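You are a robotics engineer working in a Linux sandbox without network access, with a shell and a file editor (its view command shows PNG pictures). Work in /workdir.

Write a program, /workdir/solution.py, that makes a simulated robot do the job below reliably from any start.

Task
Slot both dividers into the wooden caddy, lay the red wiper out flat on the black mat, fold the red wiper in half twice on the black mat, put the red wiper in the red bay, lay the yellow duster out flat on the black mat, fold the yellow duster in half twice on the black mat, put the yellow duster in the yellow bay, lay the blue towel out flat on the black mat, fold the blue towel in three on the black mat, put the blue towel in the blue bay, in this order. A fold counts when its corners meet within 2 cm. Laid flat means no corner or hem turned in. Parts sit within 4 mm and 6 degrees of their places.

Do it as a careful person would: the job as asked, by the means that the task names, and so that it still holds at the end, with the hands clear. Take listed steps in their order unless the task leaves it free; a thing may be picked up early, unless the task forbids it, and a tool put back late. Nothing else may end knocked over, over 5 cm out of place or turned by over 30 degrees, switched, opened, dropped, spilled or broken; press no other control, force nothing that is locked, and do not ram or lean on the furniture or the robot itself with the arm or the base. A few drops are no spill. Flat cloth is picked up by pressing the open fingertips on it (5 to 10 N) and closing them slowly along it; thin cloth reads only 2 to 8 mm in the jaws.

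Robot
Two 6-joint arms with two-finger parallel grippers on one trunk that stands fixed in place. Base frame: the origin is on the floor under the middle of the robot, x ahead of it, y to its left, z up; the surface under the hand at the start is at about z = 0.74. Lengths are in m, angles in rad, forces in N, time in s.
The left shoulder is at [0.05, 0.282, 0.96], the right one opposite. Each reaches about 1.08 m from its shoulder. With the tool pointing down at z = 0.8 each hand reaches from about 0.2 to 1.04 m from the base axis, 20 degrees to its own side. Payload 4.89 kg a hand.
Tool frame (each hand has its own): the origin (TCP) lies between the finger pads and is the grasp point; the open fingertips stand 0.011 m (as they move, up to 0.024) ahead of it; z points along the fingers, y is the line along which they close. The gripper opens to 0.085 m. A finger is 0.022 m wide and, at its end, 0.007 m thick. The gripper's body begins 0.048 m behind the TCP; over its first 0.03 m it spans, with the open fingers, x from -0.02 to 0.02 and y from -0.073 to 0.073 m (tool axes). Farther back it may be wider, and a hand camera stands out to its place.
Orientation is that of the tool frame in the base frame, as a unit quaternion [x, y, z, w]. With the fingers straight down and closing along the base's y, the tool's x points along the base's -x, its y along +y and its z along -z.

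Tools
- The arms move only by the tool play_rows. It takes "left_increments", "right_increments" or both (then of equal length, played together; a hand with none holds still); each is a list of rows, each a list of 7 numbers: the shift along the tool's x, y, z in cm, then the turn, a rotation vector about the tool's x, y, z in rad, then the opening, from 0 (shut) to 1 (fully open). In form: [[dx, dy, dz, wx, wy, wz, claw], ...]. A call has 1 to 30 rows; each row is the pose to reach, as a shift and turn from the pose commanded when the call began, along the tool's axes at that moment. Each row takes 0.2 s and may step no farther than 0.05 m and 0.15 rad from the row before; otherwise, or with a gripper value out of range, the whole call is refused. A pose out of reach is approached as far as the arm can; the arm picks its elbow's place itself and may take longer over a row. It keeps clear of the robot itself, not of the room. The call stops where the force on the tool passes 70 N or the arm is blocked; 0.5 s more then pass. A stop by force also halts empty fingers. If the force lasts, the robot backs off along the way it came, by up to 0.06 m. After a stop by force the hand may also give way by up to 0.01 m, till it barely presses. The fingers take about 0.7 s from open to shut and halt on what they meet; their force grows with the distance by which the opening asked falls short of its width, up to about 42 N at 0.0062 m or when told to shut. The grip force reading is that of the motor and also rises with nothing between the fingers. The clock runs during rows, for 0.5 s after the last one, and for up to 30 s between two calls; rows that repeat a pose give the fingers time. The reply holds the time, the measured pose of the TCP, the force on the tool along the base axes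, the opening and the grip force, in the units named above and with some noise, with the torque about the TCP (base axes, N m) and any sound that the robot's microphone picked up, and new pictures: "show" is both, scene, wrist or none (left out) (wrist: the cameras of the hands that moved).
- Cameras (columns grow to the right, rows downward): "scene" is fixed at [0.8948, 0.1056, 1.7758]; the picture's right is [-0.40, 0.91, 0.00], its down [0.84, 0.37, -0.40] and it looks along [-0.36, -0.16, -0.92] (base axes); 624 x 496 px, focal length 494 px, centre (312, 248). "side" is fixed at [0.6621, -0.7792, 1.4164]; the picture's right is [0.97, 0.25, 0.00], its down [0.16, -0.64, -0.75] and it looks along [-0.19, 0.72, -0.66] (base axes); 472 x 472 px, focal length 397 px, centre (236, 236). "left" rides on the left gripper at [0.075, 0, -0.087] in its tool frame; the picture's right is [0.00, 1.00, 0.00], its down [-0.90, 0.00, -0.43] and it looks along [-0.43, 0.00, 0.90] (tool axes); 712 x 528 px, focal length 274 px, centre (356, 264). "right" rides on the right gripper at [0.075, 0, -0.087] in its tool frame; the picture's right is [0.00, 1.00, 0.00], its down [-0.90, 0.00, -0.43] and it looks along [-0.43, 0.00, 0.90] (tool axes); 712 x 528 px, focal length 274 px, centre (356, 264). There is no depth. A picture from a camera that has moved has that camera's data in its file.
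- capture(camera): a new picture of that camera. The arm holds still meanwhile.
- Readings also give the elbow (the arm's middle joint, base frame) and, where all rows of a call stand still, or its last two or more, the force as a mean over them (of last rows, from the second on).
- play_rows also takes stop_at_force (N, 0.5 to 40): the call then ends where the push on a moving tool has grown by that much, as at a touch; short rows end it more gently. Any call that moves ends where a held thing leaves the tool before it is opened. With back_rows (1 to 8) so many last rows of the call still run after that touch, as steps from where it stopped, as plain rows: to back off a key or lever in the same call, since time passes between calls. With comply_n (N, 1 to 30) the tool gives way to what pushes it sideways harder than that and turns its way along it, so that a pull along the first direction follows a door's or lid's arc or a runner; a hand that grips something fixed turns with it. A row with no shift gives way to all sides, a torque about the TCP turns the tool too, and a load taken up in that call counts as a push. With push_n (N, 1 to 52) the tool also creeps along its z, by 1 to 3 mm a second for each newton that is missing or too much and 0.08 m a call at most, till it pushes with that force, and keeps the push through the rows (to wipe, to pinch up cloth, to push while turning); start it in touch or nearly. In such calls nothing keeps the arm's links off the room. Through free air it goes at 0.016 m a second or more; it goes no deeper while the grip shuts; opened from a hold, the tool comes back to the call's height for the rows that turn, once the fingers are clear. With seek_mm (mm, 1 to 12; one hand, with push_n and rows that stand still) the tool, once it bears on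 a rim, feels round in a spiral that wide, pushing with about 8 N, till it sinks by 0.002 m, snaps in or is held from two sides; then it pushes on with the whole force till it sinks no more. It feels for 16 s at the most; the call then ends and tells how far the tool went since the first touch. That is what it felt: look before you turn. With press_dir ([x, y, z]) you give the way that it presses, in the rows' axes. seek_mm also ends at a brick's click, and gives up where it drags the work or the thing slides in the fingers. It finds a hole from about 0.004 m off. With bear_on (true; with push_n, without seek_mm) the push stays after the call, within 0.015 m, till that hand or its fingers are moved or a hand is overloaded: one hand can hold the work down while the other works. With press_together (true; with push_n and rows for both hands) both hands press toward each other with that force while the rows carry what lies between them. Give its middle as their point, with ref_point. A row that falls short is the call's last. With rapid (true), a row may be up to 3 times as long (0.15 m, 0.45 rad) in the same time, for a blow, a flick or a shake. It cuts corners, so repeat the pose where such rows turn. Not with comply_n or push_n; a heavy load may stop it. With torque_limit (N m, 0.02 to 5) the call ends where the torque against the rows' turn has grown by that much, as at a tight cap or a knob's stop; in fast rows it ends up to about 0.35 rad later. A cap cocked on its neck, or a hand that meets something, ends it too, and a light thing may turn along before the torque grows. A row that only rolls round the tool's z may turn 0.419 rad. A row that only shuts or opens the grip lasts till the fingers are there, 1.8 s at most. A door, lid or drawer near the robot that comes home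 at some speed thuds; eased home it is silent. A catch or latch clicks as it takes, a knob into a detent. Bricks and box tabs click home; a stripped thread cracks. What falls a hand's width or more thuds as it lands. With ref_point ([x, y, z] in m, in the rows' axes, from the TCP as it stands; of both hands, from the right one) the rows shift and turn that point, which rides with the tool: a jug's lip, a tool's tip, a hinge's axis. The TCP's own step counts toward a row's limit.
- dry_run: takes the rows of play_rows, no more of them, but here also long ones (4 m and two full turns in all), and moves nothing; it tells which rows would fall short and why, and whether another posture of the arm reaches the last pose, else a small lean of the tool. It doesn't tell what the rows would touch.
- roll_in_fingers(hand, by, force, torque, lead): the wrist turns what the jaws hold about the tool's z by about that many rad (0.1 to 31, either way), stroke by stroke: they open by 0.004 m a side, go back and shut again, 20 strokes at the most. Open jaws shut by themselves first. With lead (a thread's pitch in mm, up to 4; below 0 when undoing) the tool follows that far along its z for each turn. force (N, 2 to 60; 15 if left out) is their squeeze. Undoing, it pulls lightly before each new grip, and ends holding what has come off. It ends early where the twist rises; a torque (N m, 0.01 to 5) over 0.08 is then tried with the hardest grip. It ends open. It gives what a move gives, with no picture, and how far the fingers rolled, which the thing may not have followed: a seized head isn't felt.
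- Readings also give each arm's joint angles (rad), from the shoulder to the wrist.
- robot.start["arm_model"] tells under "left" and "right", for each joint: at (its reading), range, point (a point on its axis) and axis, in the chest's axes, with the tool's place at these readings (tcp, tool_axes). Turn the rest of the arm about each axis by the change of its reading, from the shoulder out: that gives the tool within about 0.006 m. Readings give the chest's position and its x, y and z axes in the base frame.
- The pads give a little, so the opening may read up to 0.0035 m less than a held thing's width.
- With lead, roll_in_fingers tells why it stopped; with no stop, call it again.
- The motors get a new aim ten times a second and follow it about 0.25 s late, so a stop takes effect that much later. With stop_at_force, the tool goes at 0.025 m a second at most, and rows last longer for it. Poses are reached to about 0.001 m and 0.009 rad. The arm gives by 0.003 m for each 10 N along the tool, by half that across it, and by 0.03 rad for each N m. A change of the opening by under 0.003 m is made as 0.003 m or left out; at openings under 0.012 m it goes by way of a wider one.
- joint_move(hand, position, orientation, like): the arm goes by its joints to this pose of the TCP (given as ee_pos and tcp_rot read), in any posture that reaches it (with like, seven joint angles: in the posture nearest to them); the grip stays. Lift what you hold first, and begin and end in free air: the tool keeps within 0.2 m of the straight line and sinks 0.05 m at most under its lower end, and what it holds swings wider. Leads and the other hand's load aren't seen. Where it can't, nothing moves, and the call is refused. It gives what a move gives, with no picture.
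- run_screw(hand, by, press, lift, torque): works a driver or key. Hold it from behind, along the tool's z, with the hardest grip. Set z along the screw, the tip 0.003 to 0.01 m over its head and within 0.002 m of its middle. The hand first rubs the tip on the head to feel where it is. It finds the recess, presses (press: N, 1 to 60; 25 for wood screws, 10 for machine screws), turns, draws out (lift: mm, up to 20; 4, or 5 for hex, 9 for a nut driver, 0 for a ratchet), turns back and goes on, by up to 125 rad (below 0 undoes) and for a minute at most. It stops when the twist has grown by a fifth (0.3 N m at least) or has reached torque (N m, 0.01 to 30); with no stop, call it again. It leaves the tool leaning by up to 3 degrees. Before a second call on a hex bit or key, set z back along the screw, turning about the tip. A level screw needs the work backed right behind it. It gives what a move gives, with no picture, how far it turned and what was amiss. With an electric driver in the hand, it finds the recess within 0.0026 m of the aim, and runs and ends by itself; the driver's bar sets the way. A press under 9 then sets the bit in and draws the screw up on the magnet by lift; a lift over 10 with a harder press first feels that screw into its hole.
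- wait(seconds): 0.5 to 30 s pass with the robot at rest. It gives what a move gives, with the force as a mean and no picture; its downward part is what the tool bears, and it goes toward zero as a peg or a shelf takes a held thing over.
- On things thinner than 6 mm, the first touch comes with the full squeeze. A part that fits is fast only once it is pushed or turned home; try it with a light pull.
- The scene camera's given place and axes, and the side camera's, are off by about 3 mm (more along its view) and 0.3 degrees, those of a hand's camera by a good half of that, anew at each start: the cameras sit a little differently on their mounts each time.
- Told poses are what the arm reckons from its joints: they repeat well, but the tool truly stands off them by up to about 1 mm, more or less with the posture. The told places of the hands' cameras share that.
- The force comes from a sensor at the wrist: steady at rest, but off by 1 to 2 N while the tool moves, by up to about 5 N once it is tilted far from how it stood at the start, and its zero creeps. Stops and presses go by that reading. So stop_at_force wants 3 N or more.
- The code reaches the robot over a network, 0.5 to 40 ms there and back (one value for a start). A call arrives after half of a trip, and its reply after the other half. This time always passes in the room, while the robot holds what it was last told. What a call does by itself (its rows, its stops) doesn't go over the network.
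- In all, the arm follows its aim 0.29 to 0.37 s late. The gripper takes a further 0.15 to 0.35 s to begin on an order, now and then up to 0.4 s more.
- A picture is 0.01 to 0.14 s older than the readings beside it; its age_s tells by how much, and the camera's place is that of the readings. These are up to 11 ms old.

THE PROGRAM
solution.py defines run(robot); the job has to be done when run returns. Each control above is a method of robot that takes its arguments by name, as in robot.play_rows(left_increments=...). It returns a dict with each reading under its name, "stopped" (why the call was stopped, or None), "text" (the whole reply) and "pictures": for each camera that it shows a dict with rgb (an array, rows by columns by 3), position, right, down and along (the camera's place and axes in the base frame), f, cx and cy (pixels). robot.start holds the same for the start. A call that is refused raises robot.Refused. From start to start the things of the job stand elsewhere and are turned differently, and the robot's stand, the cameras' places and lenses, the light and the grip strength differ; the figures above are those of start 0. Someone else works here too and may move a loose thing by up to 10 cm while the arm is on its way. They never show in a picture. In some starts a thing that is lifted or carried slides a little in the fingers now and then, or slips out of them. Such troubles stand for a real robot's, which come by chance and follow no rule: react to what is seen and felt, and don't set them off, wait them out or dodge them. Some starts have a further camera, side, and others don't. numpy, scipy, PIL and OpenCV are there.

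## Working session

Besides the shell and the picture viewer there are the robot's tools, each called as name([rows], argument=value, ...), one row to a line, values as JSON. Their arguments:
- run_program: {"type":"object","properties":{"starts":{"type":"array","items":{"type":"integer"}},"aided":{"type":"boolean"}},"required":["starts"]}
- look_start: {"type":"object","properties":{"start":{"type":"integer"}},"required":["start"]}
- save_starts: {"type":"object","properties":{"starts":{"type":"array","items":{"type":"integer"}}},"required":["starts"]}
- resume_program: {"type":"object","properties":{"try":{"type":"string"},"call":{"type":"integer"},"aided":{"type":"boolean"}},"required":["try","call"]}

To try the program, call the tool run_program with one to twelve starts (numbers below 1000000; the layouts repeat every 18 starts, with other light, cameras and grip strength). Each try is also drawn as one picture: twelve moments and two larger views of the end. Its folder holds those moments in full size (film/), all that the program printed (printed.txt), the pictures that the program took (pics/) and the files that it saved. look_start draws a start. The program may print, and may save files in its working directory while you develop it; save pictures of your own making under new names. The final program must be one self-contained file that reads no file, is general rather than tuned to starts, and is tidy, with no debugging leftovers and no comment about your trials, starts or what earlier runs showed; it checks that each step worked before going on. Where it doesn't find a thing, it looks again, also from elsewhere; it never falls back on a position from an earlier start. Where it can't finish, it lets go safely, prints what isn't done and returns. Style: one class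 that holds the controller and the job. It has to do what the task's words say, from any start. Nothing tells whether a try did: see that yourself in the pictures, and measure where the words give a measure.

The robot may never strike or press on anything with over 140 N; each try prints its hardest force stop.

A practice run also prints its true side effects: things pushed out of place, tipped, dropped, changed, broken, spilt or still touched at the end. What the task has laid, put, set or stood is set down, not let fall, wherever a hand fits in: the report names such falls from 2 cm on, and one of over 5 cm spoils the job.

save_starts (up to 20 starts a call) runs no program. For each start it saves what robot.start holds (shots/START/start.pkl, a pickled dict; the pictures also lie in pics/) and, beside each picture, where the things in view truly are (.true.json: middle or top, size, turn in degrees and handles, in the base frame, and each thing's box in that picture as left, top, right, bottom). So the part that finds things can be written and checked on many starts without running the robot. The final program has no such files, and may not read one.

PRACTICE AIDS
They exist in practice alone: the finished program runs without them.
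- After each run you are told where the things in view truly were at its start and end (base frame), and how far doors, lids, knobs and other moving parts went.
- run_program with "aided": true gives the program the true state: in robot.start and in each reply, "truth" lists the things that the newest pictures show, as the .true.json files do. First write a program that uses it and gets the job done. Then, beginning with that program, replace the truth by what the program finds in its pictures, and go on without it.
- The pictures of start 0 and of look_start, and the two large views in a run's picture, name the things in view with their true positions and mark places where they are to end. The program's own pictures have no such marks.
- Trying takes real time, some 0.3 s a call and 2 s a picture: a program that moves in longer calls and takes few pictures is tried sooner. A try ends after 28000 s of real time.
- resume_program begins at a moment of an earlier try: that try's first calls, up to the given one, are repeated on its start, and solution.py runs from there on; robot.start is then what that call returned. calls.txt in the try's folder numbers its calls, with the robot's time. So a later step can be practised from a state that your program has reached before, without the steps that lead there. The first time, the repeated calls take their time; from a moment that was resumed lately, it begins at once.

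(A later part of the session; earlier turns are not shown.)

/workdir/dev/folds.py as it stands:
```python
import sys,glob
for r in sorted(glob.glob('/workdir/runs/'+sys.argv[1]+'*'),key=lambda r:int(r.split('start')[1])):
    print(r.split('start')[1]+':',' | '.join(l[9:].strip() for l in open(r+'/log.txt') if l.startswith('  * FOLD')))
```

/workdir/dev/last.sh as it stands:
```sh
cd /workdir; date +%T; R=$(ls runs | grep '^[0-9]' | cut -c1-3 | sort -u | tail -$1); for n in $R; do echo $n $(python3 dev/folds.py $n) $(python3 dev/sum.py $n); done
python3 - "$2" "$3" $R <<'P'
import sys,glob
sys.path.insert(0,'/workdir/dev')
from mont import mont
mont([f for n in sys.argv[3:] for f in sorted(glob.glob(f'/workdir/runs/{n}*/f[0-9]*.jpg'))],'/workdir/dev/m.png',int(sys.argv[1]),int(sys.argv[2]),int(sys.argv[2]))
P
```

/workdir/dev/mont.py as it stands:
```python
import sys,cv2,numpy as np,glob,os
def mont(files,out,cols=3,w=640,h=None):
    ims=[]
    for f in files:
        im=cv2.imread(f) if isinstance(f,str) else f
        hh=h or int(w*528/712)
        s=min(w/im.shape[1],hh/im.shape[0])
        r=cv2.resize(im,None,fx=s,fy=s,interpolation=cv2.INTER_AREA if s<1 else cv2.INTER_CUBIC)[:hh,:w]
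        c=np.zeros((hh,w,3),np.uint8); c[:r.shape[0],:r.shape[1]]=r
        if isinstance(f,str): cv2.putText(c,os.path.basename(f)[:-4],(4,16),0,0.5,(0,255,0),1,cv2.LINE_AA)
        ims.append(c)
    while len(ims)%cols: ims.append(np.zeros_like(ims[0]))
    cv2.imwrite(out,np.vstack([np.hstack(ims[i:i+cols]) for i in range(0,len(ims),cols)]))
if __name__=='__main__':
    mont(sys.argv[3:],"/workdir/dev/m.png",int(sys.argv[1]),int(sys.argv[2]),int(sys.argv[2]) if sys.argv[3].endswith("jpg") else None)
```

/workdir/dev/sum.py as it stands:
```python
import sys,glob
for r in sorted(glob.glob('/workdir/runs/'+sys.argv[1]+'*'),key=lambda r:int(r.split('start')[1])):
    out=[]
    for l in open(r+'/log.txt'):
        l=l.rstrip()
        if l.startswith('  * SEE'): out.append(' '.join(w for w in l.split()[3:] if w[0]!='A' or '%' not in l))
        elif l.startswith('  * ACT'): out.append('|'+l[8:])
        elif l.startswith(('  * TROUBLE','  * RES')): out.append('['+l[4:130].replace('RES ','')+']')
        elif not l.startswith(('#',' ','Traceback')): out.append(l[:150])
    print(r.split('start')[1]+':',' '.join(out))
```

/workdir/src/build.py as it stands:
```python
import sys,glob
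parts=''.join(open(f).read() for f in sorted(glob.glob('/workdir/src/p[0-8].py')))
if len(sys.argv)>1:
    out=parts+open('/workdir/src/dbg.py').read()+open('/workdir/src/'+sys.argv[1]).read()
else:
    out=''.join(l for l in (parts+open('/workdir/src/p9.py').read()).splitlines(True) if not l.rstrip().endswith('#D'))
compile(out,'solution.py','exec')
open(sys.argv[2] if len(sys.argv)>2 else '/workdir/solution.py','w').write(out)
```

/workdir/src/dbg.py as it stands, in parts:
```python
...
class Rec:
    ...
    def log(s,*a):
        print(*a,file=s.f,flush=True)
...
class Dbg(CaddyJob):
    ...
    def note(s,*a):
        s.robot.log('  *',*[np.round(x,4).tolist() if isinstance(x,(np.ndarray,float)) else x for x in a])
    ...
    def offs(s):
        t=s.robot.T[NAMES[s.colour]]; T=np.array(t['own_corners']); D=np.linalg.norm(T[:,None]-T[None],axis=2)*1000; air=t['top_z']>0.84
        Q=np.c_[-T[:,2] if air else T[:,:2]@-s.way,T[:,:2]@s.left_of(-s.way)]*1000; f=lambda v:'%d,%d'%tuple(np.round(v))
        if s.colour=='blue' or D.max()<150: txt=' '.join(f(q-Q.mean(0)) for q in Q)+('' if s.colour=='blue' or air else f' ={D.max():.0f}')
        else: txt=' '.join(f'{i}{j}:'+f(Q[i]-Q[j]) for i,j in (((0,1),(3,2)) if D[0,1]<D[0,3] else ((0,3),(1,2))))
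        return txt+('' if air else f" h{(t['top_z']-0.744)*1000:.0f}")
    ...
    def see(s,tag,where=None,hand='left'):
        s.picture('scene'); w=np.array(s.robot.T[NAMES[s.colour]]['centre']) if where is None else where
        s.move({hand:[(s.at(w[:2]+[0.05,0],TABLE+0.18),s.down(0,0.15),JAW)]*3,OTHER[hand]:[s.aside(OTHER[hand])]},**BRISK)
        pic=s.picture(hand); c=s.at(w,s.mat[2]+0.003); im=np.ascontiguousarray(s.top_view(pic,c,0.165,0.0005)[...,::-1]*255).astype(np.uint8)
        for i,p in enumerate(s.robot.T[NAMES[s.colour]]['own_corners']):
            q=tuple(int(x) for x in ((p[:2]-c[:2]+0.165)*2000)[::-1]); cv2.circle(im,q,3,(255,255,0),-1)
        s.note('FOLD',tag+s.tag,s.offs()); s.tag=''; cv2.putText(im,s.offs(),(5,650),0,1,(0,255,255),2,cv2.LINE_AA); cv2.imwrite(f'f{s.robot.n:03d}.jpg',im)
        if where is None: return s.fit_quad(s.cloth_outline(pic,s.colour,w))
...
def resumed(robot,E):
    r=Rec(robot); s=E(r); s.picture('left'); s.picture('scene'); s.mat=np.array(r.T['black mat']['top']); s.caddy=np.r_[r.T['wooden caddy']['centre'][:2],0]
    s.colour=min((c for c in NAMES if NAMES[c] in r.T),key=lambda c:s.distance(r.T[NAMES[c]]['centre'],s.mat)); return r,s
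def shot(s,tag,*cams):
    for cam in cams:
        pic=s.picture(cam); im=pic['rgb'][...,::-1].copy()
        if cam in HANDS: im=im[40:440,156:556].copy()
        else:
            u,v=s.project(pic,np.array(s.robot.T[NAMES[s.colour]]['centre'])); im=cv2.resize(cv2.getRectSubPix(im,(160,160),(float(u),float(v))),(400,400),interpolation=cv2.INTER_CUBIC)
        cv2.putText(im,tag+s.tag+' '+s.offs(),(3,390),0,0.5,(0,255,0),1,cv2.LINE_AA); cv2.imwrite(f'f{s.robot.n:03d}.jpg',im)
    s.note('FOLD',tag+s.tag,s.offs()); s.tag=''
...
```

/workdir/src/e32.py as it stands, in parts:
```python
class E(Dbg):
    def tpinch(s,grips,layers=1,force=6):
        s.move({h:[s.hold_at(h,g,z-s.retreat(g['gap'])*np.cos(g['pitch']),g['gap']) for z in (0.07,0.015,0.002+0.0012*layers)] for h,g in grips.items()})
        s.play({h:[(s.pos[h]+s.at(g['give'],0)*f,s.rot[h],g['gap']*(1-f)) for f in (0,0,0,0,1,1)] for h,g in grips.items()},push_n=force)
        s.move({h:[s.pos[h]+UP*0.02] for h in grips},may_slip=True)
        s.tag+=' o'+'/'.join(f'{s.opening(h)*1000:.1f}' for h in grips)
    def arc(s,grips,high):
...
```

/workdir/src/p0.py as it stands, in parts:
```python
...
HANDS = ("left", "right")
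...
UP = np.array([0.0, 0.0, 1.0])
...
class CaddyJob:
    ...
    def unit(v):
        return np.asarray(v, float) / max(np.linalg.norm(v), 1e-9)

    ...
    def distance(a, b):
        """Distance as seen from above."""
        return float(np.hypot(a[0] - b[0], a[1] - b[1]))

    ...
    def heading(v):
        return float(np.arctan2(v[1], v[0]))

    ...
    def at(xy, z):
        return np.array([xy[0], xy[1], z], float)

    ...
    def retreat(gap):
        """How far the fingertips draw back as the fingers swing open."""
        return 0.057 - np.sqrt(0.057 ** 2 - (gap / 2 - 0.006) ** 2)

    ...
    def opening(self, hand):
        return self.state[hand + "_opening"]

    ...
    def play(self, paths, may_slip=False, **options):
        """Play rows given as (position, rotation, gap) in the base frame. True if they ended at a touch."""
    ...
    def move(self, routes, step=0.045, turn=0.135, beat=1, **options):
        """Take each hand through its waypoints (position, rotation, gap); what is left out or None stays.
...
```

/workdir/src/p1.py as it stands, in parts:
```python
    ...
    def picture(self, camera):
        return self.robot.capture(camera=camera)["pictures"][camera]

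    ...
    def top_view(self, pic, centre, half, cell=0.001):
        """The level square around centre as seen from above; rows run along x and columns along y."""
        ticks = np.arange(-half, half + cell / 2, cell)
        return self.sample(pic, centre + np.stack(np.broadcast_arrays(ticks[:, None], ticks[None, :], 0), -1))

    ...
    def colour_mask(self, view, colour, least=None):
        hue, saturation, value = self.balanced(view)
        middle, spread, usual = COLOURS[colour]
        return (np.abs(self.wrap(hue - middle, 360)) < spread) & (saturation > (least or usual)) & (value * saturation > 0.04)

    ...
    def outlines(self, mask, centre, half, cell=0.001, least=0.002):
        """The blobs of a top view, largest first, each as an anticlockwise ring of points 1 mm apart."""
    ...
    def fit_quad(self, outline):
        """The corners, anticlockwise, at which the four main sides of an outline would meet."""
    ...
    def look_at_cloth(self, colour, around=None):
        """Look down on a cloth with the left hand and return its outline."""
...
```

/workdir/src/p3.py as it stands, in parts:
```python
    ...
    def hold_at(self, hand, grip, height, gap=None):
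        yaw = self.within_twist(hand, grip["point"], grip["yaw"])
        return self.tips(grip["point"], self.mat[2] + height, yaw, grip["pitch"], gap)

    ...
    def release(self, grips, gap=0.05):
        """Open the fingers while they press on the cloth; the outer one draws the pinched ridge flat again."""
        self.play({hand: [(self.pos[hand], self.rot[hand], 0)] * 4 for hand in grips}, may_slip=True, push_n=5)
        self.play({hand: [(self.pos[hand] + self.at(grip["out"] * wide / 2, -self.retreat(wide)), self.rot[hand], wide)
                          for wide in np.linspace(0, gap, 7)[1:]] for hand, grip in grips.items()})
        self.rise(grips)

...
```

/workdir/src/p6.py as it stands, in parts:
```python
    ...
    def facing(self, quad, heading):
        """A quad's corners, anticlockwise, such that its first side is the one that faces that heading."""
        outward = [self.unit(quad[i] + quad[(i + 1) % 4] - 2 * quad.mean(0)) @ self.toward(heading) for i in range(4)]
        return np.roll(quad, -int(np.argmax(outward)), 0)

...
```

View /workdir/dev/m.png

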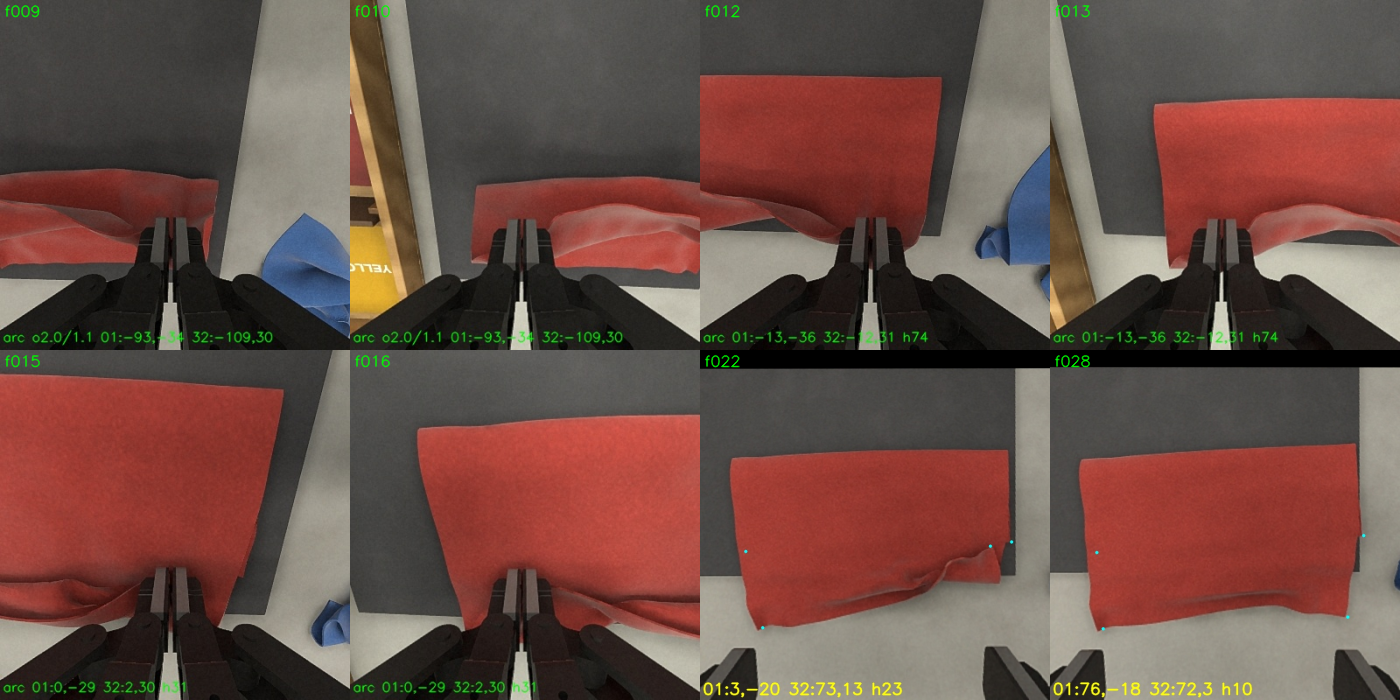

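```bash
cd /workdir
cat > src/e33.py <<'E'
class E(Dbg):
    def tpinch(s,grips,layers=1,force=6):
        s.move({h:[s.hold_at(h,g,z-s.retreat(g['gap'])*np.cos(g['pitch']),g['gap']) for z in (0.07,0.015,0.002+0.0012*layers)] for h,g in grips.items()})
        s.play({h:[(s.pos[h]+s.at(g['give'],0)*f,s.rot[h],g['gap']*(1-f)) for f in (0,0,0,0,1,1)] for h,g in grips.items()},push_n=force)
        s.move({h:[s.pos[h]+UP*0.02] for h in grips},may_slip=True)
        s.tag+=' o'+'/'.join(f'{s.opening(h)*1000:.1f}' for h in grips)
    def widths(s,hands,q):
        c=s.at(q.mean(0),s.mat[2]+0.003); views=[s.top_view(s.picture(h),c,0.2) for h in hands]; masks=[s.colour_mask(v,s.colour) for v in views]
        o=s.outlines(np.any(masks,0),c,0.2)[0]; k=s.facing(s.fit_quad(o),s.heading(q[0]+q[1]-q[2]-q[3]))
        im=np.ascontiguousarray(np.where(masks[0][...,None],views[0],views[-1])[...,::-1]*255).astype(np.uint8)
        cv2.polylines(im,[np.int32((k-c[:2]+0.2)[:,::-1]*1000)],True,(255,255,255)); w=np.array([s.distance(k[i],k[3-i]) for i in (0,1)])
        cv2.putText(im,str(np.round(w*1000))+s.tag,(3,390),0,0.6,(0,255,0),1,cv2.LINE_AA); cv2.imwrite(f'f{s.robot.n:03d}.jpg',im); s.note('FOLD','W',w,'slid',np.linalg.norm(k[2:]-q[2:],axis=1),s.offs()); return w
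    def arc(s,grips,high):
        s.move({h:[s.hold_at(h,dict(g,point=(g['from']+g['end'])/2+(g['from']-g['end'])/2*np.cos(f),pitch=g['p1']*min(f/1.5,1)),0.009+high*np.sin(f)) for f in np.radians((30,50,70,90,110,130,150,165,180))] for h,g in grips.items()},step=0.03)
def run(robot):
    r,s=resumed(robot,E)
    try:
        o=s.look_at_cloth(s.colour); q=s.facing(s.fit_quad(o),np.pi); s.way=-s.unit(q[2:].mean(0)-q[:2].mean(0)); grips={}; w=-s.way
        for h,i in zip(HANDS,(0,1)):
            inw=s.unit(q[1-i]-q[i]); give=inw*0.02; p=o[np.linalg.norm(o-q[i]-inw*0.028,axis=1).argmin()]+w*0.01
            grips[h]={'from':p+give,**dict(point=p,give=give,gap=0.04,pitch=0,p1=0,yaw=s.heading(w),end=q[3-i]+inw*0.046-w*0.075,out=-inw)}
        s.tpinch(grips); s.arc(grips,0.075)
        for _ in range(3):
            e=s.widths(HANDS,q)-0.127
            if e.max()<0.003: break
            for g,x in zip(grips.values(),e): g['from']=g['end']; g['end']=g['end']+w*1.8*np.clip(x,-0.02,0.03)
            s.arc(grips,0.025)
        s.shot('held','left'); s.release(grips); s.see('f1')
        s.move({h:[s.hold_at(h,dict(g,point=g['end']+w*x+g['out']*y),z,0.03) for x,y,z in ((-0.035,0,0.06),(-0.035,0,0.005),(0.09,0.025,0.004),(0.09,0.025,0.06))] for h,g in grips.items()},step=0.03)
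        q=s.facing(s.see('plough'),-np.pi/2); w=s.unit(q[2:].mean(0)-q[:2].mean(0)); s.way=-w
        p=q[:2].mean(0)+w*0.016; grips={'left':{'from':p,**dict(point=p,give=0*p,gap=0.045,pitch=0,p1=0.9,yaw=s.heading(w),end=q[2:].mean(0)-w*0.055,out=0*p)}}
        s.tpinch(grips,2); s.arc(grips,0.09); s.shot('held','left','side'); g=dict(grips['left'],pitch=0.9)
        s.move({'left':[s.hold_at('left',dict(g,point=g['end']+w*x),z,0.06) for x,z in ((0,0.009),(0,0.009),(0.08,0.008),(0.08,0.06))]},step=0.02); s.see('f2')
    except Exception: r.log(traceback.format_exc())
E
python3 src/build.py e33.py
```

```text
(no output)
```

resume_program(try="030_start8", call=182, aided=true)

```text
start 8: the program ran to its end; ended at 318 s after 31 calls; force stops 0; side effects: none; picture: runs/037_start8/film.png
truly, at the start (base frame, m): long divider middle [0.869, -0.218, 0.772], turned -72.0 degrees; short divider middle [0.831, -0.231, 0.772], turned -72.0 degrees; red wiper middle [0.775, 0.136, 0.758], its own corners [[0.716, 0.223, 0.758], [0.71, 0.139, 0.742], [0.831, 0.101, 0.741], [0.793, 0.208, 0.741]], 24% lying open; black mat top [0.512, 0.125, 0.744], turned -90.0 degrees; red bay top [0.472, -0.155, 0.746], turned -90.0 degrees; yellow duster middle [0.973, 0.147, 0.753], its own corners [[0.956, 0.261, 0.741], [0.949, 0.17, 0.74], [0.94, 0.021, 0.741], [0.976, 0.175, 0.763]], 23% lying open; yellow bay top [0.662, -0.155, 0.746], turned -90.0 degrees; blue towel middle [0.685, 0.417, 0.757], its own corners [[0.704, 0.509, 0.741], [0.726, 0.397, 0.741], [0.666, 0.329, 0.741], [0.572, 0.373, 0.741]], 26% lying open; blue bay top [0.567, -0.31, 0.746], turned -90.0 degrees; long stitching lock middle [0.722, -0.59, 0.748], turned -90.0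 degrees; short stitching lock middle [0.722, -0.54, 0.748], turned -96.0 degrees; medium stitching lock middle [0.722, -0.64, 0.748], turned -84.0 degrees; red scrap tray middle [0.727, 0.565, 0.756], turned -90.0 degrees
truly, at the end (base frame, m): long divider middle [0.567, -0.241, 0.77], turned 0.0 degrees; short divider middle [0.567, -0.155, 0.77], turned 90.0 degrees; red wiper middle [0.658, 0.252, 0.752], its own corners [[0.672, 0.303, 0.747], [0.727, 0.291, 0.752], [0.737, 0.253, 0.746], [0.645, 0.318, 0.776]], 22% lying open; black mat top [0.512, 0.125, 0.744], turned -90.0 degrees; red bay top [0.472, -0.155, 0.746], turned -90.0 degrees; yellow duster middle [0.973, 0.147, 0.753], its own corners [[0.956, 0.261, 0.741], [0.949, 0.17, 0.74], [0.94, 0.021, 0.741], [0.976, 0.175, 0.763]], 23% lying open; yellow bay top [0.662, -0.155, 0.746], turned -90.0 degrees; blue towel middle [0.685, 0.418, 0.757], its own corners [[0.704, 0.509, 0.741], [0.726, 0.397, 0.741], [0.666, 0.329, 0.741], [0.572, 0.373, 0.741]], 25% lying open; blue bay top [0.567, -0.31, 0.746], turned -90.0 degrees; wooden caddy middle [0.567, -0.225, 0.762], turned -90.0 degrees; red scrap tray middle [0.727, 0.565, 0.756], turned -90.0 degrees; divider rest middle [0.849, -0.224, 0.752], turned -72.0 degrees; short stitching lock middle [0.722, -0.54, 0.748], turned -96.0 degrees
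```

resume_program(try="030_start5", call=127, aided=true)

```text
start 5: the program ran to its end; ended at 244 s after 31 calls; force stops 0; side effects: none; picture: runs/038_start5/film.png
truly, at the start (base frame, m): long divider middle [0.761, -0.22, 0.772], turned -88.0 degrees; short divider middle [0.721, -0.221, 0.772], turned -88.0 degrees; red wiper middle [0.653, 0.142, 0.754], its own corners [[0.596, 0.221, 0.741], [0.612, 0.161, 0.741], [0.692, 0.138, 0.763], [0.605, 0.202, 0.748]], 25% lying open; black mat top [0.412, 0.125, 0.744], turned -90.0 degrees; red bay top [0.372, -0.155, 0.746], turned -90.0 degrees; yellow duster middle [0.87, 0.131, 0.754], its own corners [[0.867, 0.245, 0.743], [0.844, 0.157, 0.74], [0.877, -0.004, 0.741], [0.867, 0.17, 0.76]], 21% lying open; yellow bay top [0.562, -0.155, 0.746], turned -90.0 degrees; blue towel middle [0.619, 0.416, 0.759], its own corners [[0.63, 0.484, 0.744], [0.669, 0.4, 0.741], [0.603, 0.33, 0.741], [0.506, 0.376, 0.741]], 27% lying open; blue bay top [0.467, -0.31, 0.746], turned -90.0 degrees; divider rest middle [0.741, -0.221, 0.752], turned -88.0 degrees; wooden caddy middle [0.467, -0.225, 0.762], turned -90.0 degrees; red scrap tray middle [0.627, 0.565, 0.756], turned -90.0 degrees
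truly, at the end (base frame, m): long divider middle [0.468, -0.241, 0.77], turned -180.0 degrees; short divider middle [0.467, -0.155, 0.77], turned -90.0 degrees; red wiper middle [0.653, 0.142, 0.754], its own corners [[0.598, 0.221, 0.742], [0.613, 0.162, 0.741], [0.693, 0.138, 0.763], [0.612, 0.206, 0.748]], 24% lying open; black mat top [0.412, 0.125, 0.744], turned -90.0 degrees; red bay top [0.372, -0.156, 0.746], turned -90.0 degrees; yellow duster middle [0.559, 0.204, 0.752], its own corners [[0.586, 0.103, 0.754], [0.541, 0.264, 0.765], [0.574, 0.277, 0.746], [0.613, 0.268, 0.743]], 25% lying open; yellow bay top [0.562, -0.156, 0.746], turned -90.0 degrees; blue towel middle [0.619, 0.416, 0.759], its own corners [[0.63, 0.484, 0.744], [0.669, 0.4, 0.741], [0.603, 0.33, 0.741], [0.506, 0.376, 0.741]], 27% lying open; blue bay top [0.467, -0.311, 0.746], turned -90.0 degrees; wooden caddy middle [0.467, -0.225, 0.762], turned -90.0 degrees; divider rest middle [0.741, -0.221, 0.752], turned -88.0 degrees; red scrap tray middle [0.627, 0.565, 0.756], turned -90.0 degrees; short stitching lock middle [0.622, -0.54, 0.748], turned -96.0 degrees
```

```bash
sh /workdir/dev/last.sh 2 5 310
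```

```text
08:22:07
037 8: W [0.1188, 0.1234] slid [0.007, 0.0101] 01:-82,-39 32:-93,35 h21 | held o2.9/8.8 01:-82,-39 32:-93,35 h21 | f1 01:-81,-15 32:-93,2 h19 | plough 01:-70,1 32:-77,9 h20 | held o4.0 34,23 27,-34 -62,-18 1,29 =105 h45 | f2 10,24 3,-32 -34,-45 22,52 =117 h38 8: 95%
038 5: W [0.0862, 0.1114] slid [0.0136, 0.0202] 01:79,-34 32:75,38 h21 | held o2.1/2.3 01:79,-34 32:75,38 h21 | f1 01:75,0 32:76,5 h24 | plough 01:58,-1 32:41,-5 h28 | held o2.3 01:-131,-44 32:-3,-50 h39 | f2 01:-159,-51 32:-7,-39 h45 5: 95%
```

View /workdir/dev/m.png

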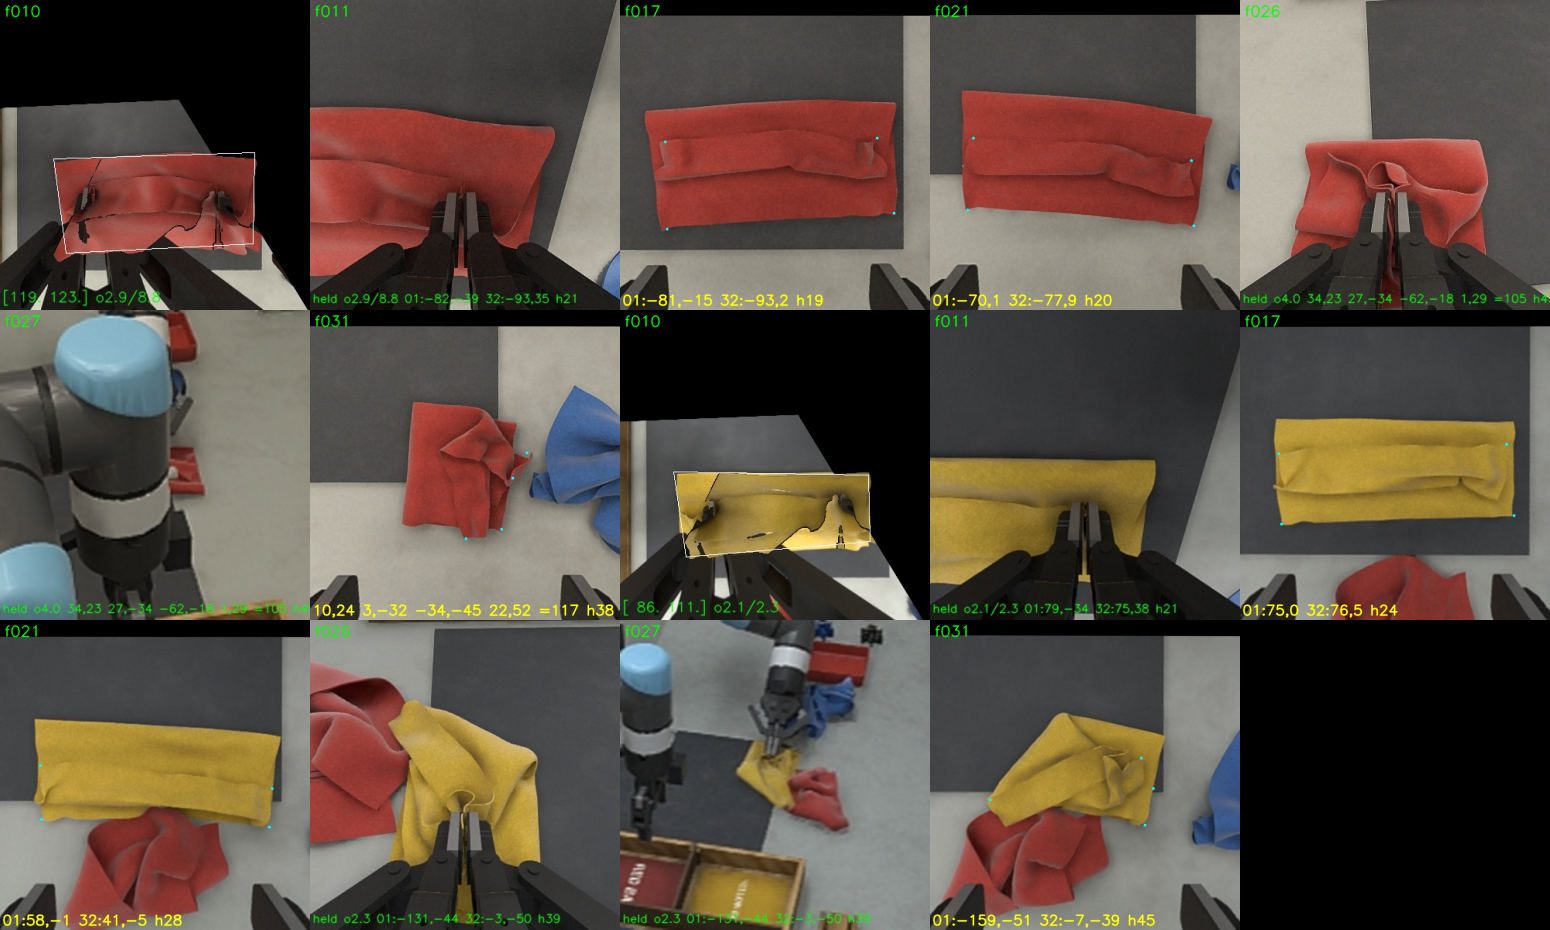

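```bash
cd /workdir && ls src dev && wc -l src/p*.py
```

```text
dev:
all.py
base.py
core.py
dbg.py
e1.py
e10.py
e11.py
e12.py
e13.py
e14.py
e15.py
e16.py
e17.py
e18.py
e2.py
e3.py
e4.py
e5.py
e6.py
e7.py
e8.py
e9.py
folds.py
geo.py
hang.py
last.sh
m.png
m2.png
m_scene0.png
m_scene1.png
m_scene2.png
mont.py
p3_old.py
rows.py
scans.py
show.py
spy.py
steady.py
sum.py
tc.py
x1.py
x2.py
x3.py
x4.py
x5.py
zoom.py

src:
build.py
dbg.py
e20.py
e21.py
e22.py
e24.py
e25.py
e29.py
e30.py
e31.py
e32.py
e33.py
fake.py
p0.py
p1.py
p2.py
p3.py
p4.py
p5.py
p6.py
x21.py
  214 src/p0.py
  135 src/p1.py
  211 src/p2.py
  107 src/p3.py
  123 src/p4.py
  138 src/p5.py
  121 src/p6.py
 1049 total
```

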